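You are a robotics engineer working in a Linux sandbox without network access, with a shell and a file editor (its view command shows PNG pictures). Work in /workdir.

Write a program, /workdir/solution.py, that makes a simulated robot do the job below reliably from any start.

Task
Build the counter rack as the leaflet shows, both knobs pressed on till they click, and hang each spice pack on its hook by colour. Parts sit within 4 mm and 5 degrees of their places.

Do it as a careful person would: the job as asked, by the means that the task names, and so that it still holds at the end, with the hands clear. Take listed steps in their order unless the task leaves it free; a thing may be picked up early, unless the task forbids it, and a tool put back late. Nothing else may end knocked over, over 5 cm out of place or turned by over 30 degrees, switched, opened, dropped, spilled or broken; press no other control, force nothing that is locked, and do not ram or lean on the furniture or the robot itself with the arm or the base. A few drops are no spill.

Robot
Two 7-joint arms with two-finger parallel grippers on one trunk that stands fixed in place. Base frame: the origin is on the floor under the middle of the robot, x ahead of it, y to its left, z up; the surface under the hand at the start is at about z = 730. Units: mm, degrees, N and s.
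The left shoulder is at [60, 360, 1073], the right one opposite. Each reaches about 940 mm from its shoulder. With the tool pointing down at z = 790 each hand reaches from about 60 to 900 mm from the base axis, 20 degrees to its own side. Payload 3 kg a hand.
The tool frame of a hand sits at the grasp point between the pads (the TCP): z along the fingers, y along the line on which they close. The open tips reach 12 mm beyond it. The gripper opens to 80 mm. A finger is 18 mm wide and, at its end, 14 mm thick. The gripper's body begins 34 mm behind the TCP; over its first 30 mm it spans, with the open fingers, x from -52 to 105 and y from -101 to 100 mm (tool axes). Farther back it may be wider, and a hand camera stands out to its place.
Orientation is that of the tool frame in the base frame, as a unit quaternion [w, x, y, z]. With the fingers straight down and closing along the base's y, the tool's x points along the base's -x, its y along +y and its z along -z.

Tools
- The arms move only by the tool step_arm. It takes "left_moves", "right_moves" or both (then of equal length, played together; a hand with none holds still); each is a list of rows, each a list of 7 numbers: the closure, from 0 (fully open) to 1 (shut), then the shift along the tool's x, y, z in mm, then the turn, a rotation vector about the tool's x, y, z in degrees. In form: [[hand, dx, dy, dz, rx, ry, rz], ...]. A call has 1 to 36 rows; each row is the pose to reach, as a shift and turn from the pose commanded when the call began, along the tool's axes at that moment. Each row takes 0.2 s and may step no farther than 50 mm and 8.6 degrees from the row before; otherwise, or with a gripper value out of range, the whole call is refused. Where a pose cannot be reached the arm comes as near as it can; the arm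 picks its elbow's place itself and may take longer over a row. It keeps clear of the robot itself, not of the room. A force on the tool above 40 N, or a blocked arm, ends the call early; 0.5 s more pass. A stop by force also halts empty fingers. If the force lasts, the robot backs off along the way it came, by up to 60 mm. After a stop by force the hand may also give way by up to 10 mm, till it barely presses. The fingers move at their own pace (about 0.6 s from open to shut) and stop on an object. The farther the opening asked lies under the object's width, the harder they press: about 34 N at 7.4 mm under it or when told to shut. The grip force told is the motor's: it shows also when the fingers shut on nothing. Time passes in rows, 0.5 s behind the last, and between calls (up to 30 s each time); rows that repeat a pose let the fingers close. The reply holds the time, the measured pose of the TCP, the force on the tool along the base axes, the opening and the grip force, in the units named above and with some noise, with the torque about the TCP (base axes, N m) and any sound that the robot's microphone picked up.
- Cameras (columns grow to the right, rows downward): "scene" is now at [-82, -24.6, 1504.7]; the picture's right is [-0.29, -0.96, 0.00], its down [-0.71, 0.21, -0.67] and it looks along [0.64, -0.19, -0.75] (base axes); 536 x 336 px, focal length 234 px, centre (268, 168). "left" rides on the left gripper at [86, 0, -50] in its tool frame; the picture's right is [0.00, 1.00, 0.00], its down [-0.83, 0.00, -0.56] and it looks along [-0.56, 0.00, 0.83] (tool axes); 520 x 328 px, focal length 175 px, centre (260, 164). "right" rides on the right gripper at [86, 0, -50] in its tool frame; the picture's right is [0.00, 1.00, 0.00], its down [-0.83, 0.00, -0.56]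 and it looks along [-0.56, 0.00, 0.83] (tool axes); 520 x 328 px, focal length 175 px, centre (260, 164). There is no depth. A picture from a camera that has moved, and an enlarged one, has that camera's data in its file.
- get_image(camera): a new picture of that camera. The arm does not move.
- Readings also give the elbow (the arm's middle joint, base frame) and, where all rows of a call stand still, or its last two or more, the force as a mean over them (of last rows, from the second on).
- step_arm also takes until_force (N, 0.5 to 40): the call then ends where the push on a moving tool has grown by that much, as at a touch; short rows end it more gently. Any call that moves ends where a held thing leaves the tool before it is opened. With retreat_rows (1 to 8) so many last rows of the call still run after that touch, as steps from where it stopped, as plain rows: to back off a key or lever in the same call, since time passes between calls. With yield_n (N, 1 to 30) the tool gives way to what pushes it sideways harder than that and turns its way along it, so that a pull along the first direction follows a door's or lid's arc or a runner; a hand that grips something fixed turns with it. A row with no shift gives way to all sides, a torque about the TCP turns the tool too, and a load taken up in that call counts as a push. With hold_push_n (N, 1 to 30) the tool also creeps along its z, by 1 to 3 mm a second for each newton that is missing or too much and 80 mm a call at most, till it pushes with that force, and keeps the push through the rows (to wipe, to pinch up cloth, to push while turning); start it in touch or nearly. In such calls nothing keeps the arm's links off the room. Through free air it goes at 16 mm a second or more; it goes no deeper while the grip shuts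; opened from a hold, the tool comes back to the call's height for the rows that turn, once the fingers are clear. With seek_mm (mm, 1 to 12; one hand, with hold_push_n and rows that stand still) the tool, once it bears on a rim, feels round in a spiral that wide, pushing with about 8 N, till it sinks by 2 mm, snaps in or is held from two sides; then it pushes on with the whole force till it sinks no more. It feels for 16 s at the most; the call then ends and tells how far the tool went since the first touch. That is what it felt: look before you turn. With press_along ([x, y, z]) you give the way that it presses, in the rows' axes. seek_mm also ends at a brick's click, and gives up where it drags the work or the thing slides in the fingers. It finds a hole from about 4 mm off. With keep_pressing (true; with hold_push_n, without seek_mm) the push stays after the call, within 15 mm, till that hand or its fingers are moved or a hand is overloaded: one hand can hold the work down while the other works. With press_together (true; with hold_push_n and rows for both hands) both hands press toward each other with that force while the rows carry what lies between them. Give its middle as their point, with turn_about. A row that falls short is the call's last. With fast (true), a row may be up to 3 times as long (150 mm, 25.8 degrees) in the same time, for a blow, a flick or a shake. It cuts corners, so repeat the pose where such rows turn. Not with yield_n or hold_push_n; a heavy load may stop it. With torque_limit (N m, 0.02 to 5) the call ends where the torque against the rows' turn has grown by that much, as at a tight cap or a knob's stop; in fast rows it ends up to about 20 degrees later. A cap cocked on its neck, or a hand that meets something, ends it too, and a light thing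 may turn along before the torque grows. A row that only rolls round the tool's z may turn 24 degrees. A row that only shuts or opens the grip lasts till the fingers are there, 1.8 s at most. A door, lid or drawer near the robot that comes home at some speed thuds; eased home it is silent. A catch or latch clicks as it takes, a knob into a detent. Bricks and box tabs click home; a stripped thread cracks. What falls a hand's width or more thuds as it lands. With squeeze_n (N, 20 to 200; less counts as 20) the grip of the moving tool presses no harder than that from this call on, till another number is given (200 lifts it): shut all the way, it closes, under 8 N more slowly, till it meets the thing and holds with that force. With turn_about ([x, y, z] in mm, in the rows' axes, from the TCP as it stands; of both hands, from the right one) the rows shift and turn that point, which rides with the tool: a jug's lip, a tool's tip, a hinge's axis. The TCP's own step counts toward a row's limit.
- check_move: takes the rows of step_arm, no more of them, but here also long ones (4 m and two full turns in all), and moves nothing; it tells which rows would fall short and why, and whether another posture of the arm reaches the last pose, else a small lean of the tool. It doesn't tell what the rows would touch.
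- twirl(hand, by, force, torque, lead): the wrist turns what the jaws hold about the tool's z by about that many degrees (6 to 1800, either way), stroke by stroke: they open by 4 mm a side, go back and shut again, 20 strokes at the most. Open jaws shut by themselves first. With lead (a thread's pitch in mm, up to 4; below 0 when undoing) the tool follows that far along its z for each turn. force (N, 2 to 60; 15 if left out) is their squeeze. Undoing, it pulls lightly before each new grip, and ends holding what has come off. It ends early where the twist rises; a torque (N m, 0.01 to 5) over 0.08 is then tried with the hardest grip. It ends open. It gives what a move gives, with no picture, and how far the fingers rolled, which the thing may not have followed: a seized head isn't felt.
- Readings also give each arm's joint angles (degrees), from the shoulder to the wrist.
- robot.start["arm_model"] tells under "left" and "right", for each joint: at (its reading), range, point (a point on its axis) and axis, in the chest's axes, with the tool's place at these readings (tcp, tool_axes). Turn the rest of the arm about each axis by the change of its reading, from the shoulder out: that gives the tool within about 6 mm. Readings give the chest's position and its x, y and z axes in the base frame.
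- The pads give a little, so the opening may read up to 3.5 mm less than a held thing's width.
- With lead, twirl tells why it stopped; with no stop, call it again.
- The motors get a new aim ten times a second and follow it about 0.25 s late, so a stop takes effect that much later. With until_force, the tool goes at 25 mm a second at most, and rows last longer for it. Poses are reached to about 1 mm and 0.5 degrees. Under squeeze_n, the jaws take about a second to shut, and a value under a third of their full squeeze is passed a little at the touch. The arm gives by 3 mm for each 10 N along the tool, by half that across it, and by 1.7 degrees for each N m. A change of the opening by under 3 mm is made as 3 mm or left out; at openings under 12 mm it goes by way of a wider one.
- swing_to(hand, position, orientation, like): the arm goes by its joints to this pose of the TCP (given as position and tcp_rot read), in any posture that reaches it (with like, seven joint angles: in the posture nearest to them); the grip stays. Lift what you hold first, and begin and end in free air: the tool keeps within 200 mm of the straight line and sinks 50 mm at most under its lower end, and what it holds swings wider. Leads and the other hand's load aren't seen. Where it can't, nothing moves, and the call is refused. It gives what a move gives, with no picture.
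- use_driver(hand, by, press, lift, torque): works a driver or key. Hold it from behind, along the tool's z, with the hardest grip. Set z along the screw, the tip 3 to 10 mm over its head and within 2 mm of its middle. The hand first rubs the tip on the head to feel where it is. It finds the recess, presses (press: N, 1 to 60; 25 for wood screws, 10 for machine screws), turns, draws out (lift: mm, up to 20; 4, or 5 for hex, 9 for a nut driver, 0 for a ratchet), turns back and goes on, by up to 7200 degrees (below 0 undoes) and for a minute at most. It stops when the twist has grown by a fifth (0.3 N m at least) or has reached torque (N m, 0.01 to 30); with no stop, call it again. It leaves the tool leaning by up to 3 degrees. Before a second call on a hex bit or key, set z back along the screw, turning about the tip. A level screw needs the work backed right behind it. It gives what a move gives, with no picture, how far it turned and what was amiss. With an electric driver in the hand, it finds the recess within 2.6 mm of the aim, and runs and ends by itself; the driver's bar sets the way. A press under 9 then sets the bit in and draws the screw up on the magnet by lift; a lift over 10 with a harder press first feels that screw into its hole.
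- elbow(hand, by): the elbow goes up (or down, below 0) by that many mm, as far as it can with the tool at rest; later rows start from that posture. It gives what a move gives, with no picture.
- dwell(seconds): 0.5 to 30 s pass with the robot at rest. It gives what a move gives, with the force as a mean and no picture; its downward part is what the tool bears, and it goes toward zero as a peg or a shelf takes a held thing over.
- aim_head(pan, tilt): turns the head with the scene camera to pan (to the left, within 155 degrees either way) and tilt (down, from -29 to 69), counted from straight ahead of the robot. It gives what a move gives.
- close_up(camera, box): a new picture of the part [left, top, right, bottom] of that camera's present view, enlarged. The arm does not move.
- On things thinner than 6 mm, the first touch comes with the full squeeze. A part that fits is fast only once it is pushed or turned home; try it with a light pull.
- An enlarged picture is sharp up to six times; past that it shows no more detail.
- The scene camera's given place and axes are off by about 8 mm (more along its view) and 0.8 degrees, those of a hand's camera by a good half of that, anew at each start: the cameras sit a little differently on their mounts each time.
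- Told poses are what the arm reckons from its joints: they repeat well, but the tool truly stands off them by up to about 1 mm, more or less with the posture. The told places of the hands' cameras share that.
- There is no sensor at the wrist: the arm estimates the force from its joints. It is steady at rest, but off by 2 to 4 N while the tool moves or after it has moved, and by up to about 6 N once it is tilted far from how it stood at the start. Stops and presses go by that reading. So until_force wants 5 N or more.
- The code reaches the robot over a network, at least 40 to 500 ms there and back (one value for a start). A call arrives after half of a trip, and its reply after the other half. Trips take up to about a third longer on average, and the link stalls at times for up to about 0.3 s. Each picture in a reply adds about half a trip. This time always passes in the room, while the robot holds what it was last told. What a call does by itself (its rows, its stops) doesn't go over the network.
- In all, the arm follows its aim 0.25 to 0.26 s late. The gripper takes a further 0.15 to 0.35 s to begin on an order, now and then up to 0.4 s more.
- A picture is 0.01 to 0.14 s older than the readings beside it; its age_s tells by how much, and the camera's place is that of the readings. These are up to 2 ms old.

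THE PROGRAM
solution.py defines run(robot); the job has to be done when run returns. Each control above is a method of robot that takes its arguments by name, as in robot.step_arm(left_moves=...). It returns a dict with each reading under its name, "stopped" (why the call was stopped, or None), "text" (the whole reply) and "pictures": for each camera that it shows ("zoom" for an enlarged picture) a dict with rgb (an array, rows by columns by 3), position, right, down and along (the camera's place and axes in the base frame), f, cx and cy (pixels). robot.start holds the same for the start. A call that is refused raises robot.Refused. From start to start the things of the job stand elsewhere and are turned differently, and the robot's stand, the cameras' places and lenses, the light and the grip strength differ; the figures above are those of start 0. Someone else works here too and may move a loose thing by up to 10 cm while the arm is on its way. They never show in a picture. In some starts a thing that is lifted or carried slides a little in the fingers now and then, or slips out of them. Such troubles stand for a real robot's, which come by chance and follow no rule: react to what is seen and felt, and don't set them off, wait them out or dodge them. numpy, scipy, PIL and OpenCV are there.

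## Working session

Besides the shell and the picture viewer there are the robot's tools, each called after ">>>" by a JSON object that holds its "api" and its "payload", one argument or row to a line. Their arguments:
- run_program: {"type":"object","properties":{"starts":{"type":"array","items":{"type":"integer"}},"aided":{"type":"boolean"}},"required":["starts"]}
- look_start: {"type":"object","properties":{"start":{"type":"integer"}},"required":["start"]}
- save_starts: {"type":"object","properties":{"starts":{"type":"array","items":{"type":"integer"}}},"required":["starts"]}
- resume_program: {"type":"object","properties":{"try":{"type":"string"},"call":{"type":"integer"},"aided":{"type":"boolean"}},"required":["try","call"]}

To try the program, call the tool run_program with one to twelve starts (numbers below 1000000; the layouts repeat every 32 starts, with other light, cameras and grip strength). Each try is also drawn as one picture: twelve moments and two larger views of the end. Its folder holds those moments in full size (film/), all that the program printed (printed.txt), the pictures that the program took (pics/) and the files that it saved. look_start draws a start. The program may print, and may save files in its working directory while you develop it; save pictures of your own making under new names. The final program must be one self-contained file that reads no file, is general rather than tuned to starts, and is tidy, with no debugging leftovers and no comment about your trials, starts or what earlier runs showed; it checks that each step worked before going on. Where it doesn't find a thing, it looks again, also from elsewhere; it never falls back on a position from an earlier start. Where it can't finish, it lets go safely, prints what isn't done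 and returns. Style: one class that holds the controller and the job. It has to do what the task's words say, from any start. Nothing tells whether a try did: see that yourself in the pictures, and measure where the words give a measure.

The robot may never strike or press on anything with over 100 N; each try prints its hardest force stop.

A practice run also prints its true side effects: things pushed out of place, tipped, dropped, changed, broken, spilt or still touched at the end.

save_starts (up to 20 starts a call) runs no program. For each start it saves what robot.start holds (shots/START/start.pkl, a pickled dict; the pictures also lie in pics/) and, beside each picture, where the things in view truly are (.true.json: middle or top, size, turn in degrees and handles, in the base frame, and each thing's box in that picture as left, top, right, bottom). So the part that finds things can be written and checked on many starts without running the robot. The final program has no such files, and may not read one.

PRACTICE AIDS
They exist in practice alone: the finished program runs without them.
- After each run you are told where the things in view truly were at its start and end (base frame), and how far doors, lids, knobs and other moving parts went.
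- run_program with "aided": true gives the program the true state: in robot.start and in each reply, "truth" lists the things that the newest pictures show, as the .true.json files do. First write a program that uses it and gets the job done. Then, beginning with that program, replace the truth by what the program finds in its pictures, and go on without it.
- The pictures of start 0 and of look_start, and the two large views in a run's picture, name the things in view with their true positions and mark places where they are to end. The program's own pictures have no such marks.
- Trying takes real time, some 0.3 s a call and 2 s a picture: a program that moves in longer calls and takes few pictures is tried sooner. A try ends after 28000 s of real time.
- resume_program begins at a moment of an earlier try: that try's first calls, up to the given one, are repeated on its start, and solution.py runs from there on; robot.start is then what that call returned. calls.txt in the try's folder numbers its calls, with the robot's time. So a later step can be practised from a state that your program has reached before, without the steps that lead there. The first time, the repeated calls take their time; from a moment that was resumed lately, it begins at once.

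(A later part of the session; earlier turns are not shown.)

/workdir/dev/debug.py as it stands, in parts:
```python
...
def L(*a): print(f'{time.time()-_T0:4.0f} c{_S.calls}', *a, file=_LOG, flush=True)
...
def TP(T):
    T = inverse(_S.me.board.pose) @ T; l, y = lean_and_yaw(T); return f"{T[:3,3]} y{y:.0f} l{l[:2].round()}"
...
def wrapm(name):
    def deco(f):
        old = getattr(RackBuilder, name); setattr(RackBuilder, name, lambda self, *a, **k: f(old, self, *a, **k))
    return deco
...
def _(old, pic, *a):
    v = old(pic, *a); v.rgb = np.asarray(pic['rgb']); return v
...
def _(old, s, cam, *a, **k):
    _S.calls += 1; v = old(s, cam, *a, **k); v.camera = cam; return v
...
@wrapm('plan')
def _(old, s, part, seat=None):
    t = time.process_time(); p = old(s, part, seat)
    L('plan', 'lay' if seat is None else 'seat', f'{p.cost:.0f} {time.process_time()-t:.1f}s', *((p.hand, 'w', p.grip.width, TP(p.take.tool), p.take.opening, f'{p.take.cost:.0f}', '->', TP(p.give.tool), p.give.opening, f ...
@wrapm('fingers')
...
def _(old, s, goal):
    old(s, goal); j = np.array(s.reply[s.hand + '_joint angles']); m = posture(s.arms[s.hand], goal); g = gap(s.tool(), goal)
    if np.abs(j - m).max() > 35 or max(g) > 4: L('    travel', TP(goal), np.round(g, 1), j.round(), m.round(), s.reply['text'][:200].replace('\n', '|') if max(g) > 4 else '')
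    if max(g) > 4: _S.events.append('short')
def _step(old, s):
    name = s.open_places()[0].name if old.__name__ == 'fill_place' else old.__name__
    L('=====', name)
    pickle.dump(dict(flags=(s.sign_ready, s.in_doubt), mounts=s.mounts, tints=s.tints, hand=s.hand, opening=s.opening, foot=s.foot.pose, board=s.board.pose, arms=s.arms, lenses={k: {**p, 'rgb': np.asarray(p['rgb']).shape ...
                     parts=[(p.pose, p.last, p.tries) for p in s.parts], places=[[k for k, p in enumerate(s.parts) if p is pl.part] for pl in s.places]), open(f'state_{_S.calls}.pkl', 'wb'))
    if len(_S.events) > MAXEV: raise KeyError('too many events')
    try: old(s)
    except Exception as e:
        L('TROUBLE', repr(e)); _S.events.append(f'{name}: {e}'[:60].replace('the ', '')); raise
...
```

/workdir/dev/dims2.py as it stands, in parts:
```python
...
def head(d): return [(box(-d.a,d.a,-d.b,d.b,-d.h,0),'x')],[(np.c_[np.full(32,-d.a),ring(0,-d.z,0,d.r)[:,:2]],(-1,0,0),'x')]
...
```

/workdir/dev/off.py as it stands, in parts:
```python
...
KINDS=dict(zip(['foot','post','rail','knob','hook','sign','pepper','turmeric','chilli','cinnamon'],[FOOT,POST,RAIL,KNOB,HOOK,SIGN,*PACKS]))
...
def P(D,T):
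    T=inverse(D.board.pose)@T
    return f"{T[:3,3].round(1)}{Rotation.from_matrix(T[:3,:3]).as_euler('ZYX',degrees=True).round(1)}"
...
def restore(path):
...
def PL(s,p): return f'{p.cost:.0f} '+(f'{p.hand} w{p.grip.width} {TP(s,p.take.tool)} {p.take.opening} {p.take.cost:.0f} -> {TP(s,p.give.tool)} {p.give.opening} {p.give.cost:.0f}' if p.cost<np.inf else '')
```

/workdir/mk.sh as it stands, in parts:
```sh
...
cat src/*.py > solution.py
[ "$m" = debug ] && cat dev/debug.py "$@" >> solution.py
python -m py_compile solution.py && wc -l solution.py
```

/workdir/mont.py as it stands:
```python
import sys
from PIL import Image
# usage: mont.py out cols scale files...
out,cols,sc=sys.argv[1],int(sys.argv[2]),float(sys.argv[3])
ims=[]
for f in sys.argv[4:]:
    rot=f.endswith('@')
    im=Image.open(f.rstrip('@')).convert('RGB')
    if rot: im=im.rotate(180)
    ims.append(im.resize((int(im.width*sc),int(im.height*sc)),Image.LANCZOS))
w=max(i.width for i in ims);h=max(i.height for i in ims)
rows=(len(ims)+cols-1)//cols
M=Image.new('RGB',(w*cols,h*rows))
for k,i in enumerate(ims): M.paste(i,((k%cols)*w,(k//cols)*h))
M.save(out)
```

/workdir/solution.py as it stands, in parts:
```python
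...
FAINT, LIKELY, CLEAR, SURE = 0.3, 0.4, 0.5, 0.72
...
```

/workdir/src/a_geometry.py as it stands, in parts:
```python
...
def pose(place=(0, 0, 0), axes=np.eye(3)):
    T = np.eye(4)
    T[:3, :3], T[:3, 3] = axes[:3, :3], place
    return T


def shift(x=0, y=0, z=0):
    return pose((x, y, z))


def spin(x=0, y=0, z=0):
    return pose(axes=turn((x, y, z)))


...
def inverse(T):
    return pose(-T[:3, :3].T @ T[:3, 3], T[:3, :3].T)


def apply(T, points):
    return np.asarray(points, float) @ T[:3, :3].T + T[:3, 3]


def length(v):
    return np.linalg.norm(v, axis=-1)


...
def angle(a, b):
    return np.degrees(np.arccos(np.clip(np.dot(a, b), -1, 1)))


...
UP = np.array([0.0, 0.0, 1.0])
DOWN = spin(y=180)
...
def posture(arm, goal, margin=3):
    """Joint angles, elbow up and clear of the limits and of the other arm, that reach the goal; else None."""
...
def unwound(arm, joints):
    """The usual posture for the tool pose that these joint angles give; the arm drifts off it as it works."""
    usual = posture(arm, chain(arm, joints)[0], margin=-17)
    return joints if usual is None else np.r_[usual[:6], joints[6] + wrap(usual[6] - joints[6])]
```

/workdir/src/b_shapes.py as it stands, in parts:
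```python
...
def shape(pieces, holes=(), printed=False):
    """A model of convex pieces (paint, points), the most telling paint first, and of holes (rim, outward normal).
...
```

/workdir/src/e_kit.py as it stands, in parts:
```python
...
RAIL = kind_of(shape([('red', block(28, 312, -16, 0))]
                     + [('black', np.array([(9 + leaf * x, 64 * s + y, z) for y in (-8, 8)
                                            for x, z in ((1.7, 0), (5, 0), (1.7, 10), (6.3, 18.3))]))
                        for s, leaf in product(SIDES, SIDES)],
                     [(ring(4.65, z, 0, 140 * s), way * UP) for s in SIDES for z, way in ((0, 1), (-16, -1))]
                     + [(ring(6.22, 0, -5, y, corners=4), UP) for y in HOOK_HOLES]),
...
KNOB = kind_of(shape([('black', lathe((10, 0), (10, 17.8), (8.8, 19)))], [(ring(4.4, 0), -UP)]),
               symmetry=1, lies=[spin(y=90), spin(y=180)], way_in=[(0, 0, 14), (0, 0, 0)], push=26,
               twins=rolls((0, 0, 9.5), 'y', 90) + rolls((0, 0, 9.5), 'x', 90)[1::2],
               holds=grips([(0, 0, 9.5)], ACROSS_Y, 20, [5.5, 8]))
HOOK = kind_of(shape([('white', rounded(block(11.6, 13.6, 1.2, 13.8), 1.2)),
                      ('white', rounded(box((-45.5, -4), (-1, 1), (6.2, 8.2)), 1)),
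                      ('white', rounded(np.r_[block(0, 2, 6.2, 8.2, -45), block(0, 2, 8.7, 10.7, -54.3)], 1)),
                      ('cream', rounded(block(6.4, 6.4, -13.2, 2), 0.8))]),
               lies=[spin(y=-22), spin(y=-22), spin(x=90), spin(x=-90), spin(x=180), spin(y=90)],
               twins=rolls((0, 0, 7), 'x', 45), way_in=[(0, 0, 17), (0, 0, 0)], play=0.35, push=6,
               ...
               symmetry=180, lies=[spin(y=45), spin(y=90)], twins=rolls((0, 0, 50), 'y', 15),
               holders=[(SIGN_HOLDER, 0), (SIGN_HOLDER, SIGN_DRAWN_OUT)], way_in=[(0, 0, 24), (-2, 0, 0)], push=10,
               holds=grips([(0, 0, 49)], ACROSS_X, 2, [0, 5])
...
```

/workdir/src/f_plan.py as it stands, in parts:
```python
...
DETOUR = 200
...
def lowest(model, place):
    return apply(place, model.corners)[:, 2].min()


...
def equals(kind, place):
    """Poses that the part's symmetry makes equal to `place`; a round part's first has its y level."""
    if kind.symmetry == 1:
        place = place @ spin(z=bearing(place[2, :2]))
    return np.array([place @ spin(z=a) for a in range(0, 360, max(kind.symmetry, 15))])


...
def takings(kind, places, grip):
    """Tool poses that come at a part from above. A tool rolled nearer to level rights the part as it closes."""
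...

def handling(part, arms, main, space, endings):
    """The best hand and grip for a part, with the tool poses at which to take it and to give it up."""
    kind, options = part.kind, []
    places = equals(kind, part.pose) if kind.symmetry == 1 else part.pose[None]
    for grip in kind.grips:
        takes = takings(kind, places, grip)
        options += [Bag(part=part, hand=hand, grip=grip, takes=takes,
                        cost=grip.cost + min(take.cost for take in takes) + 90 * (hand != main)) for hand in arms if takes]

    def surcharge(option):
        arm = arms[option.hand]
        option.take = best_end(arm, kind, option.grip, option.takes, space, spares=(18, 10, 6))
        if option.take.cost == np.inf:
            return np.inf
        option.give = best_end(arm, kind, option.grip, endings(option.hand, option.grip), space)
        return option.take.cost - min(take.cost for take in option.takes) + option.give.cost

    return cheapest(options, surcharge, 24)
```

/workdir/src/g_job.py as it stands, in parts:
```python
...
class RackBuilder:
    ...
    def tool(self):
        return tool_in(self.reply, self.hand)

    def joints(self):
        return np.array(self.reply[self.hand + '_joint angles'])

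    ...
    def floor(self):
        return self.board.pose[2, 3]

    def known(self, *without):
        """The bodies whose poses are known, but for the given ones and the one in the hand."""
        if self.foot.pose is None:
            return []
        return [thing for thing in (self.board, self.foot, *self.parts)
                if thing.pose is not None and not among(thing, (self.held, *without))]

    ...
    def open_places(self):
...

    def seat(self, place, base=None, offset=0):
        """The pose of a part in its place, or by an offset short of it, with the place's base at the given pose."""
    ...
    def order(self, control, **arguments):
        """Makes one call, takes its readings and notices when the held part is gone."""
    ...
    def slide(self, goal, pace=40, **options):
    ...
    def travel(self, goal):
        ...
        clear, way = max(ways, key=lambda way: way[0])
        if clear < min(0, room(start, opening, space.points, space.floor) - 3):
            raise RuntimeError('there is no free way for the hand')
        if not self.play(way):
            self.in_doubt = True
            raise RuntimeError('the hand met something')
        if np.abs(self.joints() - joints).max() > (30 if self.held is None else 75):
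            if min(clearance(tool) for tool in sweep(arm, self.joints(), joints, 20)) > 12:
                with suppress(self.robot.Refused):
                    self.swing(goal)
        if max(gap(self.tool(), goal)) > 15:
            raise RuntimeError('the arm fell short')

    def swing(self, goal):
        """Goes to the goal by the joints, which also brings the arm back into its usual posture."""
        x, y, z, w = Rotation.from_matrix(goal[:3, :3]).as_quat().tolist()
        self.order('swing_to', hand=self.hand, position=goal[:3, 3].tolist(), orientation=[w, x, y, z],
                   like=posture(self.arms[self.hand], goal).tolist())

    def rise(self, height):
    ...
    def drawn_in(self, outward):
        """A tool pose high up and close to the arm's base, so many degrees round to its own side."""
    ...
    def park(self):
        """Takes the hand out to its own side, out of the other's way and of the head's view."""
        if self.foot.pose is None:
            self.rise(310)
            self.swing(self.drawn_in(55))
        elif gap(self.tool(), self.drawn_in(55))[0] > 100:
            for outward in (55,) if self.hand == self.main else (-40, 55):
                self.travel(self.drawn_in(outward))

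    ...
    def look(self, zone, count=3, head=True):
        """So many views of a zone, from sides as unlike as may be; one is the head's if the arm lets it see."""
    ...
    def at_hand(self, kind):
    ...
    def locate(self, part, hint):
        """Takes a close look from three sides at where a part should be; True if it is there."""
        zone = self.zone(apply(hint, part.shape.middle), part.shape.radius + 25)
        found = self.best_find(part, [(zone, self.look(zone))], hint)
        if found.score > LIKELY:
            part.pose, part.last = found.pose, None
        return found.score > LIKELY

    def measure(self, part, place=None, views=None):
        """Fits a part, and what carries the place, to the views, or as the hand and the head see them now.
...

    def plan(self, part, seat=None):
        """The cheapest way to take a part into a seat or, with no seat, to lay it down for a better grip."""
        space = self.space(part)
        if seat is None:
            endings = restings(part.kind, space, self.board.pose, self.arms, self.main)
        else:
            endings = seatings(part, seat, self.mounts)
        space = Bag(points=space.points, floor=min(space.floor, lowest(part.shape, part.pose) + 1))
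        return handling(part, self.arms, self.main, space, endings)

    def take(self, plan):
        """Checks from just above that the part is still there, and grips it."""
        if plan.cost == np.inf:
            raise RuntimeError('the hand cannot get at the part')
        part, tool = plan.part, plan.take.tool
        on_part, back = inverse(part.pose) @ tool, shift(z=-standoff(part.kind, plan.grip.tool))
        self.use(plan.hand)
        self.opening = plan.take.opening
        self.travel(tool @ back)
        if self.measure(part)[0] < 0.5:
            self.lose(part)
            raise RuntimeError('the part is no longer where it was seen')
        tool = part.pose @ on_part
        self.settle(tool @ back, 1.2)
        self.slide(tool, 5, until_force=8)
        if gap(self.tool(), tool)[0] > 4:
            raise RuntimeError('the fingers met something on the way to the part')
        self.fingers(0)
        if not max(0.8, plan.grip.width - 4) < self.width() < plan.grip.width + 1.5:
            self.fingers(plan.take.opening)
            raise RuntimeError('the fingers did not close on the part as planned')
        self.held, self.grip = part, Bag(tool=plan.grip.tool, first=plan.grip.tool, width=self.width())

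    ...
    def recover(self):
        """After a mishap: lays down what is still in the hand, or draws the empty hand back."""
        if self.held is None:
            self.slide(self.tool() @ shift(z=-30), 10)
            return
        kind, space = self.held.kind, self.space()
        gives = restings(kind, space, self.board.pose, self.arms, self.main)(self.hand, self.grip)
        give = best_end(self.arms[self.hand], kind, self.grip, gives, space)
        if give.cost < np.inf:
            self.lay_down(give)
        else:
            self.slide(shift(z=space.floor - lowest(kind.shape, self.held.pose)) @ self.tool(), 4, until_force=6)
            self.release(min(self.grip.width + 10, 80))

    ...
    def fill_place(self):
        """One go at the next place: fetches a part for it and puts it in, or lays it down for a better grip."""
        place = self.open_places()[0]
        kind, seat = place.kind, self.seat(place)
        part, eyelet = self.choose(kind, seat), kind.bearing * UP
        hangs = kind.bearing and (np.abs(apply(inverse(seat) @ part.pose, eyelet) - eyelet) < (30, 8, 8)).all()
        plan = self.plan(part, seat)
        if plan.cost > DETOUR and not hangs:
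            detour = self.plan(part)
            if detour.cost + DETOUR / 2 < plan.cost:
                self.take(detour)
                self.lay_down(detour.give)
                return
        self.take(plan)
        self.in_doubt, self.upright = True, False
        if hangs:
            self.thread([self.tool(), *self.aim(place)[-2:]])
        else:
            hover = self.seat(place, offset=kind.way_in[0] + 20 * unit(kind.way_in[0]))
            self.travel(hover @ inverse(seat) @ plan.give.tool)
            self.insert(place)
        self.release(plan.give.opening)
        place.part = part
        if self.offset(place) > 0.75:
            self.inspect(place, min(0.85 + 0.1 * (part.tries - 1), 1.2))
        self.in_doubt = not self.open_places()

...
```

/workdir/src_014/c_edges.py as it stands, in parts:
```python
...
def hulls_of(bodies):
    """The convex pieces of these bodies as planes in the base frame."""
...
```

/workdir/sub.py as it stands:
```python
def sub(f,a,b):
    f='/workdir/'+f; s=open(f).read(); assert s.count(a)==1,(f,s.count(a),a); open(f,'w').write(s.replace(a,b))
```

```bash
cd /workdir && python - <<'E'
from sub import sub
sub('src/g_job.py', '''    def swing(self, goal):
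        """Goes to the goal by the joints, which also brings the arm back into its usual posture."""
        x, y, z, w = Rotation.from_matrix(goal[:3, :3]).as_quat().tolist()
        self.order('swing_to', hand=self.hand, position=goal[:3, 3].tolist(), orientation=[w, x, y, z],
                   like=posture(self.arms[self.hand], goal).tolist())
''', '''    def swing(self, goal, joints):
        """Goes to the goal by the joints, if the robot can, and so into the given posture."""
        x, y, z, w = Rotation.from_matrix(goal[:3, :3]).as_quat().tolist()
        with suppress(self.robot.Refused):
            self.order('swing_to', hand=self.hand, position=goal[:3, 3].tolist(), orientation=[w, x, y, z],
                       like=joints.tolist())
''')
sub('src/g_job.py', """                with suppress(self.robot.Refused):
                    self.swing(goal)
""", """                self.swing(goal, joints)
""")
sub('src/g_job.py', """            self.swing(self.drawn_in(55))""", """            self.swing(self.drawn_in(55), posture(self.arms[self.hand], self.drawn_in(55)))""")
sub('src/g_job.py', '''or draws the empty hand back."""
        if self.held is None:
            self.slide(self.tool() @ shift(z=-30), 10)
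            return
''', '''or takes the empty hand up and unwinds the arm."""
        if self.held is None:
            if self.tool()[2, 3] < self.floor() + 260:
                self.slide(self.tool() @ shift(z=-30), 10)
            self.rise(300)
            self.swing(self.tool(), unwound(self.arms[self.hand], self.joints()))
            return
''')
E
grep -n "" runs/024_start10/log.txt | sed -n '/hook 1/,$p' | cut -c1-190 | head -70
```

```text
101: 761 c197 ===== hook 1
102: 777 c203   search hook 0.67 [ 41.1 306.  13.5][ 10.7 -22.4 -1.2]
103: 777 c203 locate d032 hook
104: 778 c203 plan seat 79 1.4s right w 16 [ 32.5 304.6  25.5] y-169 l[  3. -22.] 34 25 -> [ 19.9  96.3 194.8] y-180 l[-0. -0.] 26 44
105: 789 c206   measure d033 0.94 [] 1 free [-0.9  1.3  0.   1.1 -0.4  0.5] base 
106: 794 c210   grip 15.3 [-1.0, 1.0, -1.3] [  20.   49.    6.  100.  -46.   14. -125.]
107: 808 c214   measure d034 0.85 [85, 84, 83] 2 hand [ 0.2 -0.4 -0.5 -0.8 -0.4 -0.2] base [ 0.2  0.6 -0.5 -0.   0.  -0.2]
108: 819 c220   measure d035 0.87 [87, 86, 87] 2 hand [-0.1 -0.1  0.1 -0.3 -0.1  0. ] base [ 0.3  0.6 -1.3 -0.   0.  -0.3]
109: 831 c225     step_arm  stopped in row 17 (right hand): the force on the tool changed by as mu  [-0.9, 0.2, 0.5] [ 20.2  96.3 194.1] y180 l[ 1. -0.]
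110: 831 c225   press True 6.0 from [-0.5  0.2 16.1] to [ 0.  -0.2  1.1] [-0.9, 0.2, 0.5]
111: 837 c229   measure d036 0.92 [] 2 free [-0.2  0.  -0.1 -0.2  0.2 -0.2] base [ 0.1  0.5 -0.4  0.  -0.  -0.2]
112: 837 c229   offset hook 1 0.10 [-0.1 -0.2  0.  -0.4  0.2 -0.2]
113: 837 c229 ===== hook 2
114: 847 c234   search hook 0.59 [-130.6 290.  13.3][118.9 -22.2 -0. ]
115: 847 c234 locate d037 hook
116: 848 c234 plan seat 78 1.1s right w 14 [-126.4  282.5   34.4] y29 l[19. 11.] 32 17 -> [ 23.4  32.3 203.1] y-90 l[0. 0.] 24 21
117: 855 c237   measure d038 0.83 [] 2 free [-0.9 -0.8 -0.  -0.5 -0.1 -0.6] base 
118: 861 c241   grip 13.0 [-1.2, 1.5, 1.0] [ 13.  34.  18. 123.  26.  28. -24.]
119: 875 c245   measure d039 0.89 [88, 89, 88] 2 hand [ 0.5 -0.6 -0.7 -0.2 -1.1 -0. ] base [-0.6  0.7 -0.2  0.   0.  -0.2]
120: 886 c251   measure d040 0.90 [87, 88, 90] 2 hand [-0.   0.1 -0.   0.1  0.2  0.1] base [-0.4  0.6 -0.5  0.   0.  -0.2]
121: 892 c252     step_arm  stopped in row 19 (right hand): the force on the tool changed by as mu  [-1.7, 1.3, 1.1] [ 24.9  32.8 201.9] y-90 l[ 1. -0.]
122: 892 c252   press True 6.0 from [-0.1 -0.1 16.9] to [1.4 0.3 0. ] [-1.7, 1.3, 1.1]
123: 898 c256   measure d041 0.92 [] 2 free [-1.2 -0.3 -1.6 -1.  -0.9  0.3] base [-0.7  0.7 -1.5  0.   0.  -0.2]
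124: 898 c256   offset hook 2 0.27 [ 0.5  0.1 -0.7 -0.7 -1.1  0.2]
125: 898 c256 ===== hook 3
126: 912 c262   search hook 0.57 [-30.8 371.8 13.4][-56.3 -22.8  0.3]
127: 912 c262 locate d042 hook
128: 913 c262 plan seat 71 0.8s right w 16 [-35.8 379.2  25.4] y124 l[-19. -13.] 34 17 -> [ 19.9 -31.7 194.8] y-180 l[-0. -0.] 26 44
129: 918 c264   measure d043 0.94 [] 1 free [ 0.1 -0.1 -0.1 -0.4 -0.1 -0.1] base 
130: 923 c267   grip 15.3 [-1.9, 1.3, -1.6] [ 32.  52.  11.  86. -41.  52. -56.]
131: 938 c271   measure d044 0.90 [90, 89, 88] 2 hand [ 0.8 -0.3 -1.4 -0.2 -0.7 -0. ] base [ 0.3  1.   0.  -0.   0.1 -0.2]
132: 951 c277   measure d045 0.87 [87, 87, 87] 2 hand [ 0.1 -0.  -0.1  0.1 -0.7  0.1] base [ 0.3  0.8 -0.1 -0.  -0.1 -0.2]
133: 968 c282     step_arm  stopped in row 18 (right hand): the force on the tool changed by as mu  [-0.8, 0.6, 0.3] [ 19.3 -30.9 193.5] y180 l[-0. -1.]
134: 968 c282   press True 6.0 from [-0.1 -0.4 16.4] to [0.1 0.3 0.3] [-0.8, 0.6, 0.3]
135: 976 c286   measure d046 0.88 [] 2 free [-0.4 -0.  -0.4  0.1  0.1 -0.1] base [ 0.2  0.5 -0.5 -0.  -0.  -0.3]
136: 976 c286   offset hook 3 0.18 [-0.2  0.6  0.4 -0.1  0.4 -0.2]
137: 976 c286 ===== hook 4
138: 990 c291   search hook 0.55 [ 17.6 251.9  8.5][111.4  0.3 95.3]
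139: 990 c291 locate d047 hook
140: 990 c291 plan seat inf 0.5s
141: 991 c291 plan lay inf 0.8s
142: 991 c291 TROUBLE RuntimeError('the hand cannot get at the part')
143: 997 c292 ===== hook 4
144:1010 c297   search hook 0.62 [ 18.5 251.3  7.9][111.6  0.3 90.5]
145:1010 c297 locate d048 hook
146:1010 c297 plan seat inf 0.3s
147:1011 c297 plan lay inf 0.3s
148:1011 c297 TROUBLE RuntimeError('the hand cannot get at the part')
149:1014 c298 ===== hook 4
150:1026 c303   search hook 0.62 [ 17.2 251.  8.1][112.2  0.7 90.4]
151:1026 c303 locate d049 hook
152:1026 c303 plan seat inf 0.3s
153:1026 c303 plan lay inf 0.3s
154:1026 c303 TROUBLE RuntimeError('the hand cannot get at the part')
155:1030 c304 ===== hook 4
156:1043 c309   search hook 0.66 [ 18.9 250.8  8.2][112.4  1.4 90.4]
157:1043 c309 locate d050 hook
158:1043 c309 plan seat inf 0.4s
159:1043 c309 plan lay inf 0.4s
160:1043 c309 TROUBLE RuntimeError('the hand cannot get at the part')
161:1046 c310 ===== hook 4
162:1056 c315   search hook 0.70 [ 17.5 251.5  7.9][112.6  1.6 90.9]
163:1056 c315 locate d051 hook
164:1056 c315 plan seat inf 0.3s
165:1057 c315 plan lay inf 0.3s
166:1057 c315 TROUBLE RuntimeError('the hand cannot get at the part')
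167:1060 c316 ===== hook 4
168:1072 c321   search hook 0.68 [ 18.4 251.5  7.1][112.5  2.  91. ]
169:1072 c321 locate d052 hook
170:1073 c321 plan seat inf 0.3s
```

```bash
cd /workdir && grep "search hook" runs/024_start10/log.txt | head -5; python mont.py /tmp/a.png 1 1 runs/024_start10/d048_locate.jpg runs/024_start10/d051_locate.jpg
```

```text
 190 c47   search hook 0.42 [ 15.9 231.2 24.9][133.1 -18.9 122.8]
 191 c47   search hook 0.80 [ 41.1 306.3 14.9][ 10.3 -21.2 -4.8]
 193 c47   search hook 0.37 [ 16.5 241.6 16.6][75.4 31.8 67.6]
 194 c47   search hook 0.70 [ 18.4 251.5  9.2][111.6  1.9 91.5]
 198 c47   search hook 0.67 [-30.4 371.2 15.6][-56.1 -21.2 -9.9]
```

View /tmp/a.png

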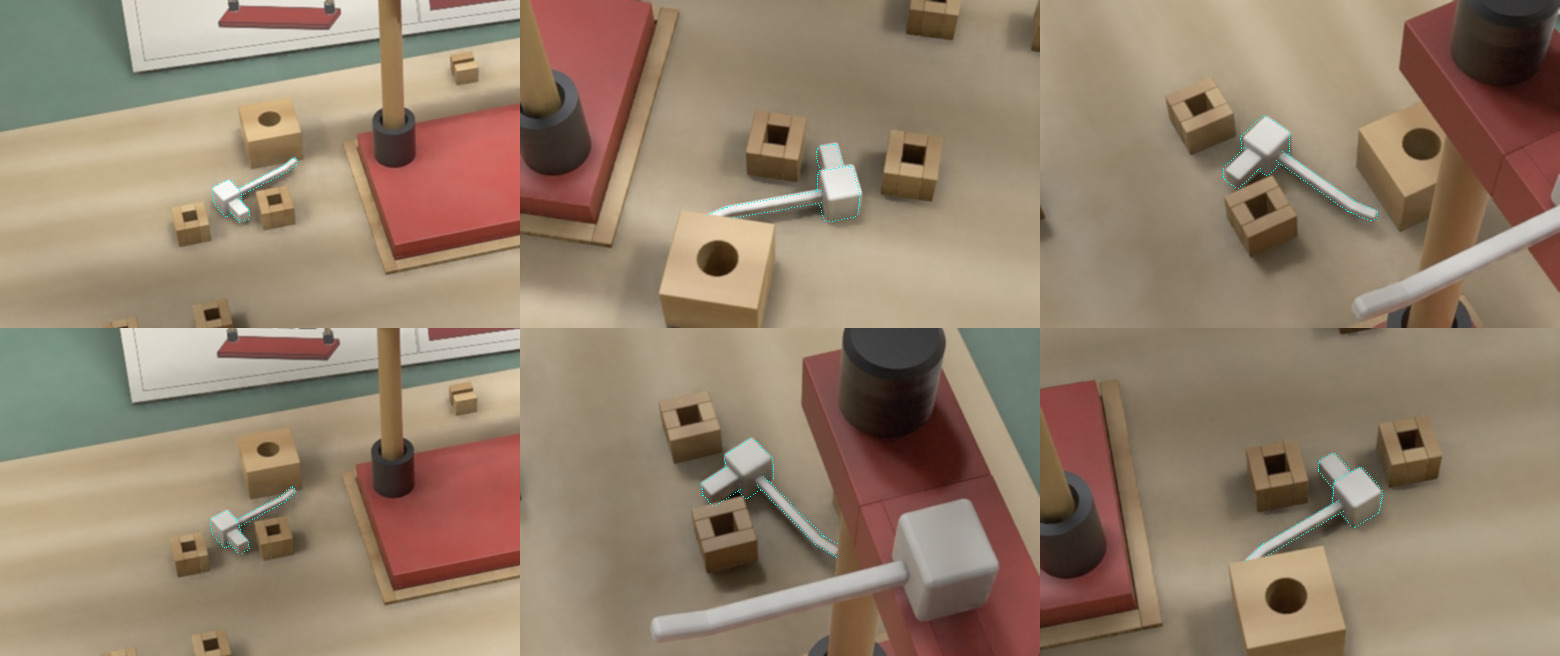

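```bash
cd /workdir && nproc && python - <<'E'
from sub import sub
sub('src/f_plan.py', '''def handling(part, arms, main, space, endings):
    """The best hand and grip for a part, with the tool poses at which to take it and to give it up."""
    kind, options = part.kind, []
    places = equals(kind, part.pose) if kind.symmetry == 1 else part.pose[None]
    for grip in kind.grips:
        takes = takings(kind, places, grip)
''', '''def makeshift_grips(part, dice):
    """Random grips from above that pinch a part, as it lies, between opposite spots: enough to move it into the open."""
    model, found = part.shape, []
    for mark in apply(part.pose, dice.choice(model.cloud, 4000)):
        lean = spin(*dice.normal(0, 18, 2).clip(-38, 38)) @ spin(z=dice.uniform(0, 360)) @ DOWN
        tool = inverse(part.pose) @ pose(mark, lean) @ shift(z=-8)
        points = apply(inverse(tool), model.cloud)
        points = points[(np.abs(points[:, 0]) < 10) & (points[:, 2] < 13)]
        low, high = points[:, 1].min(), points[:, 1].max()
        padded = points[(np.abs(points[:, 0]) < 7) & (np.abs(points[:, 2] - 2) < 8)]
        one, other = padded[padded[:, 1] < low + 0.6, ::2], padded[padded[:, 1] > high - 0.6, ::2]
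        skew = length(one[:, None] - other).min(initial=99) / (high - low + 2)
        if skew < 0.3 and 1.5 < high - low < 70:
            found.append(Bag(tool=tool @ shift(y=(low + high) / 2), width=high - low, cost=100 * skew, firm=False))
    return found


def handling(part, holds, arms, main, space, endings):
    """The best hand and grip for a part, with the tool poses at which to take it and to give it up."""
    kind, options = part.kind, []
    places = equals(kind, part.pose)
    for grip in holds:
        takes = takings(kind, places if kind.symmetry == 1 and grip.firm else part.pose[None], grip)
''')
sub('src/g_job.py', '''    def plan(self, part, seat=None):''', '''    def plan(self, part, seat=None, holds=None):''')
sub('src/g_job.py', '''return handling(part, self.arms''', '''return handling(part, holds or part.kind.grips, self.arms''')
sub('src/g_job.py', '''            detour = self.plan(part)
''', '''            detour = self.plan(part)
            if min(plan.cost, detour.cost) == np.inf:
                detour = self.plan(part, holds=makeshift_grips(part, self.dice))
''')
E
cat > dev/t22.py <<'E'
from off import *
s=restore('../runs/024_start10/state_286.pkl')
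p=s.at_hand(HOOK)[0]; print(P(s,p.pose), len(p.shape.cloud))
for k in range(5):
    t=time.time(); g=makeshift_grips(p,s.dice); t1=time.time(); pl=s.plan(p,holds=g); print(len(g),PL(s,pl),round(t1-t,1),round(time.time()-t1,1))
    if pl.cost<np.inf: print('   ends', P(s,pl.give.tool@inverse(pl.grip.tool)))
E
cd dev && python t22.py; cat t16.py | head -50
```

```text
2
[ 18.4 251.5   9.2][111.6   1.9  91.5] 180
871 188 right w29.657356574020405 [ 16.8 259.3  18.2] y-70 l[-6.  0.] 47.657356574020405 34 -> [-151.4  357.1   28.7] y139 l[-28.  -1.] 39.657356574020405 152 1.2 37.9
   ends [-156.1  356.8   17.6][-34.3 -21.4  62.6]
882 174 right w19.340531828589047 [ 25.8 251.2  24.6] y81 l[-12.   5.] 37.34053182858905 43 -> [-171.1  374.3   27.6] y4 l[-19. -20.] 29.340531828589047 123 0.5 36.0
   ends [-163.1  374.3   12.1][38.  -8.3 48.3]
915 172 right w18.72961768091873 [ 27.  258.6  23.7] y89 l[-26.   9.] 36.72961768091873 33 -> [-188.1  367.1   33.9] y93 l[ 16. -19.] 28.72961768091873 114 0.5 29.2
   ends [-188.1  372.1   16.2][127.6 -22.1  45.8]
901 193 right w30.374059751503086 [ 19.5 251.3  21.1] y95 l[-12.   0.] 48.37405975150308 36 -> [-168.6  372.7   28.2] y4 l[-19. -25.] 40.37405975150308 155 0.6 31.1
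   ends [-161.4  370.3   19. ][ 30.  -23.6  58.2]
898 203 right w29.027049572580705 [ 16.7 260.   20.9] y-76 l[-5. -1.] 47.02704957258071 40 -> [-149.2  360.6   29.2] y139 l[-28.  -1.] 39.02704957258071 156 0.5 34.8
   ends [-154.5  359.3   15.7][-28.6 -18.8  66.1]
from off import *
import off
ims=[]
for n in ('d004','d002'):
    D=replay(f'../runs/016_start15/{n}.pkl')
    for v in D.views:
        im=v.rgb.copy()//2
        for k,c in dict(black=(255,0,255),green=(0,255,0),white=(255,255,255)).items(): im[v.paints[k]]=c
        ims.append(im)
    for kind,h in ((KNOB,shift(-134,243,0)),(SIGN,shift(107.5,0,0))):
        probes=[colour_probe(kind.shape,v,D.bodies) for v in D.views]
        t=body(kind.shape,D.board.pose@h); print(n,'cost',misfit(t.pose[None],probes,5)); q=fit(D.views,[t],[loose(t,(3,6))],D.bodies,reaches=(6,4,3,2)); print(q,P(D,t.pose),doubts(t,probes,D.bodies),[misfit(t.pose[None],[p],5) for p in probes])
        for v in D.views:
            c,r=project(v,apply(t.pose,[0,0,17 if kind is KNOB else 50]))[0].round().astype(int)
            if 0<c<520 and 0<r<328: print('  ',v.camera,v.image[r,c],np.array([h[r,c] for h in hues(v)])-D.tints[v.camera])
mont(ims,rot=False,sc=.8)
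```

```bash
cd /workdir && sed -i 's/dice.choice(model.cloud, 4000)/dice.choice(model.cloud, 1200)/' src/f_plan.py && cat > dev/t23.py <<'E'
from off import *
import re
seen={}
for d in sorted(glob.glob('../runs/0[12]*_start*')):
    n=int(d.split('start')[1])%32
    fs=sorted(glob.glob(d+'/state_*.pkl'),key=lambda f:int(re.findall(r'state_(\d+)',f)[0]))
    if len(fs)>1 and int(re.findall(r'state_(\d+)',fs[0])[0])>10:
        try: seen[n]=restore(fs[1])
        except Exception as e: pass
for n,s in sorted(seen.items()):
    def q(p):
        T=inverse(s.board.pose)@p.pose; return '(%d,%d,%d|%d,%d,%d)'%(*T[:3,3],*Rotation.from_matrix(T[:3,:3]).as_euler('ZYX',degrees=True))
    print(n,s.board.pose[:2,3].round(),'K',*[q(p) for p in s.at_hand(KNOB)],'R',*[q(p) for p in s.at_hand(RAIL)],'H',*[q(p) for p in s.at_hand(HOOK) if angle(p.pose[:3,2],UP)>12])
E
cd dev && python t23.py 2>&1 | grep -v -i "warn\|gimbal"
```

```text
0 [ 547. -280.] K (-217,-134,0|73,3,-4) R (-153,0,23|0,0,0) H (21,301,16|55,-6,13) (-107,327,13|102,-19,2) (-25,409,28|-25,-19,179)
1 [ 598. -280.] K (-189,-195,0|94,-4,0) (-198,106,-1|164,7,0) R (-125,19,19|-5,28,0) H (-28,227,14|75,-21,11) (-110,276,14|113,-21,0) (-169,319,14|-108,-21,11)
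2 [ 598. -330.] K (-142,185,0|99,0,-2) (-213,-284,0|-69,3,0) R (-125,-38,18|-5,19,0) H (-44,311,14|-92,-20,-7) (-78,277,16|-1,1,-12) (-125,360,14|-65,-20,0)
3 [ 548. -280.] K (-123,-193,0|21,-5,-10) (-101,159,1|-131,37,-15) R (-152,0,24|0,0,0) H
4 [ 598. -280.] K (-156,-223,0|71,5,-11) (-199,229,0|-177,7,0) R (-122,67,19|-14,0,-1) H (-26,407,14|-163,-21,0) (6,283,16|0,2,22) (-18,312,14|-167,-21,0)
5 [ 597. -280.] K (-163,-203,0|34,-3,3) R (-163,-31,22|-155,0,2) H (175,-231,12|-88,3,-178) (3,246,15|171,-22,0) (-50,428,16|170,-22,-4) (-1,366,15|121,-21,1)
6 [ 648. -280.] K (-191,-132,-1|-45,4,3) R (-126,18,19|-174,-23,0) H (-151,290,16|35,-24,-1) (-53,368,15|113,-25,6)
7 [ 497. -281.] K (-105,231,18|30,-30,171) R (-121,-7,19|175,-19,0) H (-10,302,14|-158,-21,0) (-42,354,14|3,-25,2)
8 [ 598. -330.] K (-222,266,0|-68,15,-24) R (-160,68,22|6,0,0) H (-9,263,11|33,2,-107) (-34,312,14|0,-19,-2) (-111,389,14|-108,-20,-4) (-155,331,15|78,-21,-10)
10 [ 648. -330.] K (-171,-274,0|70,-2,0) (-189,235,17|170,-5,179) R (-107,-17,15|169,-1,0) H (41,306,14|10,-21,-4) (18,251,9|111,1,91) (-30,371,15|-56,-21,-9) (-131,290,15|119,-21,3)
11 [ 548. -230.] K (-109,-160,0|97,0,1) (-195,164,0|109,1,-4) R (-213,-197,15|-179,0,0) H (-15,363,13|-110,-20,-3) (46,304,13|-5,-20,0)
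12 [ 698. -380.] K (-220,-266,0|84,-3,1) (-194,213,0|-38,-7,4) R (-178,-3,21|-169,7,1) H (-78,245,19|80,-21,-71) (-10,309,14|92,-20,9) (-134,349,14|-122,-20,14)
13 [ 646. -281.] K (-184,-101,0|57,0,0) (-195,209,0|-38,8,-3) R (-109,-23,15|9,0,0) H (6,221,17|0,2,-18) (-29,294,15|125,-21,0) (-83,251,16|-79,-2,-19)
15 [ 447. -230.] K (-135,243,0|172,-5,0) (-173,-140,0|108,0,0) R (-119,59,15|2,0,0) H (42,306,16|15,-26,-3) (-84,384,15|-97,-21,9)
16 [ 498. -280.] K (-120,184,0|-4,5,0) R (-152,0,23|0,1,0) H (97,322,14|-71,-20,-8) (-65,259,16|-37,-5,-29) (-50,415,16|51,-22,-23)
18 [ 548. -231.] K (-115,131,1|-9,31,2) R (-151,0,23|0,0,0) H (-3,313,14|138,-21,4) (-46,356,15|-53,-21,25) (-28,195,14|-5,-21,-1)
19 [ 598. -329.] K (-170,-139,0|-95,2,-1) (-134,121,0|-42,-12,4) R (-214,49,16|4,0,0) H (-22,318,15|-178,-20,0) (-117,370,14|114,-20,0)
```

```bash
cd /workdir && grep -n "makeshift" src/*.py && ls runs/024_start12/state_* runs/024_start18/state_* | tr '\n' ' ' && cat > dev/t24.py <<'E'
from off import *
# usage: t24.py state kindname count x0 x1 y0 y1
s=restore(f'../runs/{sys.argv[1]}.pkl'); kind=KINDS[sys.argv[2]]; N=int(sys.argv[3]); x0,x1,y0,y1=map(float,sys.argv[4:8])
p=s.at_hand(kind)[0]; place=[q for q in s.open_places() if q.kind is kind][0]; rng=np.random.default_rng(5)
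LIES=dict(hook=[spin(y=-22),spin(y=-22),spin(x=90),spin(x=-90),spin(y=-3)@spin(x=180)],knob=[np.eye(4),spin(y=90),spin(y=180)],post=[spin(y=90)],rail=[spin(y=a) for a in (0,90,-90,180)]).get(sys.argv[2],[spin(y=90)])
res=Counter()
while sum(res.values())<N:
    k=rng.integers(len(LIES)); T=s.board.pose@shift(rng.uniform(x0,x1),rng.uniform(y0,y1))@spin(z=rng.uniform(0,360))@LIES[k]@pose(-kind.shape.middle)
    T=shift(z=s.floor()-lowest(kind.shape,T))@T; c=apply(T,kind.shape.cloud)
    if any(((c@h.planes[:,:3].T+h.planes[:,3]).max(1)<0.3).any() for h in hulls_of(s.known(p))): continue
    p.pose=T; t=time.time(); a=s.plan(p,s.seat(place)); r='seat'
    if a.cost>DETOUR:
        b=s.plan(p); r='seat' if b.cost+DETOUR/2>=a.cost else 'lay'
        if min(a.cost,b.cost)==np.inf: r='make' if s.plan(p,holds=makeshift_grips(p,s.dice)).cost<np.inf else 'NONE'
    res[r]+=1
    if r in('make','NONE'): print(r,k,P(s,T),round(time.time()-t),flush=True)
print(res)
E
cd dev && (timeout 560 python t24.py 024_start10/state_286 hook 70 -130 110 175 360 2>&1 | grep -v -i "warn\|gimbal\|return f" > /tmp/o1 & timeout 560 python t24.py 024_start10/state_197 hook 70 -130 110 175 360 2>&1 | grep -v -i "warn\|gimbal\|return f" > /tmp/o2; wait; cat /tmp/o1 /tmp/o2)
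```

```text
src/f_plan.py:215:def makeshift_grips(part, dice):
src/g_job.py:592:                detour = self.plan(part, holds=makeshift_grips(part, self.dice))
runs/024_start12/state_119.pkl runs/024_start12/state_146.pkl runs/024_start12/state_174.pkl runs/024_start12/state_202.pkl runs/024_start12/state_230.pkl runs/024_start12/state_304.pkl runs/024_start12/state_32.pkl runs/024_start12/state_331.pkl runs/024_start12/state_359.pkl runs/024_start12/state_383.pkl runs/024_start12/state_409.pkl runs/024_start12/state_433.pkl runs/024_start12/state_459.pkl runs/024_start12/state_487.pkl runs/024_start12/state_493.pkl runs/024_start12/state_66.pkl runs/024_start12/state_90.pkl runs/024_start18/state_114.pkl runs/024_start18/state_141.pkl runs/024_start18/state_166.pkl runs/024_start18/state_233.pkl runs/024_start18/state_244.pkl runs/024_start18/state_255.pkl runs/024_start18/state_289.pkl runs/024_start18/state_29.pkl runs/024_start18/state_319.pkl runs/024_start18/state_350.pkl runs/024_start18/state_395.pkl runs/024_start18/state_424.pkl runs/024_start18/state_450.pkl runs/024_start18/state_476.pkl runs/024_start18/state_502.pkl runs/024_start18/state_530.pkl runs/024_start18/state_554.pkl runs/024_start18/state_560.pkl runs/024_start18/state_59.pkl runs/024_start18/state_86.pkl make 3 [-15.8 261.7   7.9][-97.4  -0.  -90. ] 32
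make 3 [-18.3 191.3   7.9][ 25.3   0.  -90. ] 9
make 4 [ 90.6 184.7  15.2][ 20.8  -3.  180. ] 7
make 3 [-15.8 261.7   7.9][-97.4  -0.  -90. ] 24
make 3 [-18.3 191.3   7.9][ 25.3   0.  -90. ] 10
make 4 [ 90.6 184.7  15.2][ 20.8  -3.  180. ] 7
Counter({'lay': 45, 'seat': 22, 'make': 3})
```

```bash
cd /workdir && grep -h TROUBLE runs/01[4-9]_start*/log.txt runs/02*_start*/log.txt | sed 's/.*TROUBLE//' | sort | uniq -c | sort -rn; grep -h -A1 "^.*plan \(seat\|lay\)" runs/02[24]_start*/log.txt | grep "measure" | awk '{print $5}' | sort -n | head -30 | tr '\n' ' '
```

```text
     25  RuntimeError('there is no free way for the hand')
     19  RuntimeError('the hand cannot get at its part')
     16  RuntimeError('the arm fell short')
     13  RuntimeError('the part is not to be found')
     12  RuntimeError('the hand cannot get at the part')
     11  RuntimeError('the hand met something')
     10  RuntimeError('the part is not where it was seen')
      9  RuntimeError('the part is no longer where it was seen')
      6  RuntimeError('its part is not where it was seen')
      3  RuntimeError('the part slipped out of the fingers')
      3  RuntimeError('its part is not where it was put')
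      3  RuntimeError('its part is not to be found')
      2  RuntimeError('the fingers did not close on the part as planned')
      2  RuntimeError('its part does not sit right')
      1  RuntimeError('the yellow pack does not sit right')
      1  RuntimeError('the sign does not sit right')
      1  RuntimeError('the rail does not sit right')
      1  RuntimeError('the part does not go into its place')
      1  RuntimeError('the left post does not sit right')
      1  RuntimeError('the left knob does not sit right')
      1  RuntimeError('the green pack does not sit right')
      1  RuntimeError('the fingers met something on the way to the part')
0.45 0.46 0.46 0.47 0.48 0.48 0.54 0.58 0.66 0.69 0.70 0.72 0.73 0.73 0.73 0.75 0.75 0.75 0.75 0.76 0.76 0.77 0.77 0.77 0.78 0.78 0.78 0.78 0.78 0.78 
```

```bash
cd /workdir && grep -B3 "no longer where" runs/01[4-9]_start*/log.txt runs/02[0-3]*_start*/log.txt | cut -c1-180; grep -B5 "the part is not where it was seen" runs/02[24]_start*/log.txt | grep -v "=====" | cut -c1-150 | head -50
```

```text
runs/014_start7/log.txt- 510 c168 plan left knob 144 11.1s right w 20 [-207.9 -147.6   15.5] y37 l[-18.  25.] 38 88 -> [ 27.7 144.4 197.6] y87 l[-30.   2.] 38 50
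runs/014_start7/log.txt- 532 c172   measure d025 0.48 [] 2 free [ 0.8  1.   0.   0.3 -0.2 -0.1] base 
runs/014_start7/log.txt- 532 c172   lose knob [-210.5 -149.  -0.8][2.6 0.3 0.2]
runs/014_start7/log.txt: 532 c172 TROUBLE RuntimeError('the part is no longer where it was seen')
--
runs/014_start8/log.txt- 595 c181 plan right knob 36 2.7s right w 20 [-200.3 -233.8   15.4] y12 l[ 0. -0.] 38 16 -> [  27.1 -140.   199. ] y30 l[ 0. -0.] 38 15
runs/014_start8/log.txt- 605 c184   measure d028 0.00 [] 2 free [ 0.7  1.  -0.  -0.  -0.   0. ] base 
runs/014_start8/log.txt- 605 c184   lose knob [-199.5 -232.8  -2.1][83.7 -0.1 -0.5]
runs/014_start8/log.txt: 605 c184 TROUBLE RuntimeError('the part is no longer where it was seen')
runs/024_start16/log.txt- 709 c208 locate d033 knob
runs/024_start16/log.txt- 709 c208 survey d034 [ 50. 400.  20.] missing []
runs/024_start16/log.txt- 719 c213   search knob 0.33 [ 17.8 279.7  1. ][-52.9 -53.1 52.9]
runs/024_start16/log.txt- 719 c213 locate d035 knob
runs/024_start16/log.txt- 719 c213   lose knob [ 18.3 279.5  1.2][-42.3 -60.2 40.3]
runs/024_start16/log.txt: 719 c213 TROUBLE RuntimeError('the part is not where it was seen')
--
runs/024_start16/log.txt-1259 c438   search knob 0.93 [-192.7 -202.6  -0.7][72.2 -0.4 1.4]
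runs/024_start16/log.txt-1259 c438 survey d079 [-160. -200.   20.] missing []
runs/024_start16/log.txt-1267 c443   search knob 0.30 [-193.1 -203.6  0.2][-22.4  0.6  0.6]
runs/024_start16/log.txt-1267 c443 locate d080 knob
runs/024_start16/log.txt-1267 c443   lose knob [-192.7 -202.6  -0.7][72.2 -0.4 1.4]
runs/024_start16/log.txt:1267 c443 TROUBLE RuntimeError('the part is not where it was seen')
--
runs/024_start16/log.txt-1279 c449   search knob 0.67 [-193. -202.7  -0.3][-97.5  0.8 -0.5]
runs/024_start16/log.txt-1280 c449 survey d081 [-192.5 -202.7   20. ] missing []
runs/024_start16/log.txt-1289 c454   search knob 0.30 [-192.4 -203.2  -0.1][-0.4 0.2 0.7]
runs/024_start16/log.txt-1289 c454 locate d082 knob
runs/024_start16/log.txt-1289 c454   lose knob [-193. -202.7  -0.3][-97.5  0.8 -0.5]
runs/024_start16/log.txt:1289 c454 TROUBLE RuntimeError('the part is not where it was seen')
--
runs/024_start16/log.txt-1423 c519   search knob 0.82 [-192.7 -202.2  0.2][141.7 -1.6 -0.3]
runs/024_start16/log.txt-1423 c519 survey d094 [-160. -200.   20.] missing []
runs/024_start16/log.txt-1431 c524   search knob 0.30 [-192.3 -203.1  0.3][-42.2  0.4 -0. ]
runs/024_start16/log.txt-1431 c524 locate d095 knob
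runs/024_start16/log.txt-1431 c524   lose knob [-192.7 -202.2  0.2][141.7 -1.6 -0.3]
runs/024_start16/log.txt:1431 c524 TROUBLE RuntimeError('the part is not where it was seen')
--
runs/024_start18/log.txt- 747 c227   search knob 0.84 [-218.7 -252.8  -1.5][-148.3  -0.8  -2.6]
runs/024_start18/log.txt- 747 c227 survey d036 [-160. -200.   20.] missing []
runs/024_start18/log.txt- 757 c232   search knob 0.27 [-218.8 -252.8  -1.1][-149.6  -0.4  -0.2]
runs/024_start18/log.txt- 757 c232 locate d037 knob
runs/024_start18/log.txt- 757 c232   lose knob [-218.7 -252.8  -1.5][-148.3  -0.8  -2.6]
runs/024_start18/log.txt: 757 c232 TROUBLE RuntimeError('the part is not where it was seen')
--
runs/024_start18/log.txt- 769 c238   search knob 0.85 [-218.3 -253.1  -0.8][-32.2  0.4  0.3]
runs/024_start18/log.txt- 769 c238 survey d038 [-218.4 -253.1   20. ] missing []
runs/024_start18/log.txt- 778 c243   search knob 0.26 [-219. -252.6  -1.9][-28.3  0.  -0.3]
runs/024_start18/log.txt- 778 c243 locate d039 knob
runs/024_start18/log.txt- 778 c243   lose knob [-218.3 -253.1  -0.8][-32.2  0.4  0.3]
runs/024_start18/log.txt: 778 c243 TROUBLE RuntimeError('the part is not where it was seen')
--
runs/024_start18/log.txt- 788 c249   search knob 0.83 [-219.1 -252.8  -0.8][71.7 -1.  1.4]
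runs/024_start18/log.txt- 788 c249 survey d040 [-218.3 -253.2   20. ] missing []
runs/024_start18/log.txt- 798 c254   search knob 0.25 [-219.1 -253.4  -1. ][64.7 0.1 0.1]
runs/024_start18/log.txt- 798 c254 locate d041 knob
runs/024_start18/log.txt- 798 c254   lose knob [-219.1 -252.8  -0.8][71.7 -1.  1.4]
runs/024_start18/log.txt: 798 c254 TROUBLE RuntimeError('the part is not where it was seen')
```

```bash
cd /workdir && python - <<'E'
from sub import sub
sub('src/g_job.py', "if self.measure(part)[0] < 0.5:", "if self.measure(part)[0] < LIKELY:")
sub('src/g_job.py', '''at where a part should be; True if it is there."""''', '''at where a part should be, every other time without the head."""''')
sub('src/g_job.py', "[(zone, self.look(zone))], hint)", "[(zone, self.look(zone, head=part.tries % 2))], hint)")
sub('src/e_kit.py', "(0, 0, 24), (-2, 0, 0)]", "(0, 0, 24), (-2.5, 0, 0)]")
sub('dev/debug.py', "def _(old, s, part, seat=None):\n    t = time.process_time(); p = old(s, part, seat)", "def _(old, s, part, seat=None, holds=None):\n    t = time.process_time(); p = old(s, part, seat, holds)")
sub('dev/debug.py', "L('plan', 'lay' if", "L('plan', 'makeshift' if holds else 'lay' if")
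sub('dev/debug.py', "    old(s, goal); j = np.array(s.reply[s.hand + '_joint angles']);", "    a, ja = s.tool(), s.joints()\n    try: old(s, goal)\n    except RuntimeError: L('    travel failed', TP(a), ja.round(), '->', TP(goal), 'at', TP(s.tool()), s.joints().round()); raise\n    j = s.joints();")
sub('dev/debug.py', "def _step(old, s):", "@wrapm('swing')\ndef _(old, s, goal, joints):\n    j = s.joints(); old(s, goal, joints); L('    swing', j.round(), '->', s.joints().round())\ndef _step(old, s):")
E
./mk.sh debug
```

```text
1945 solution.py
```

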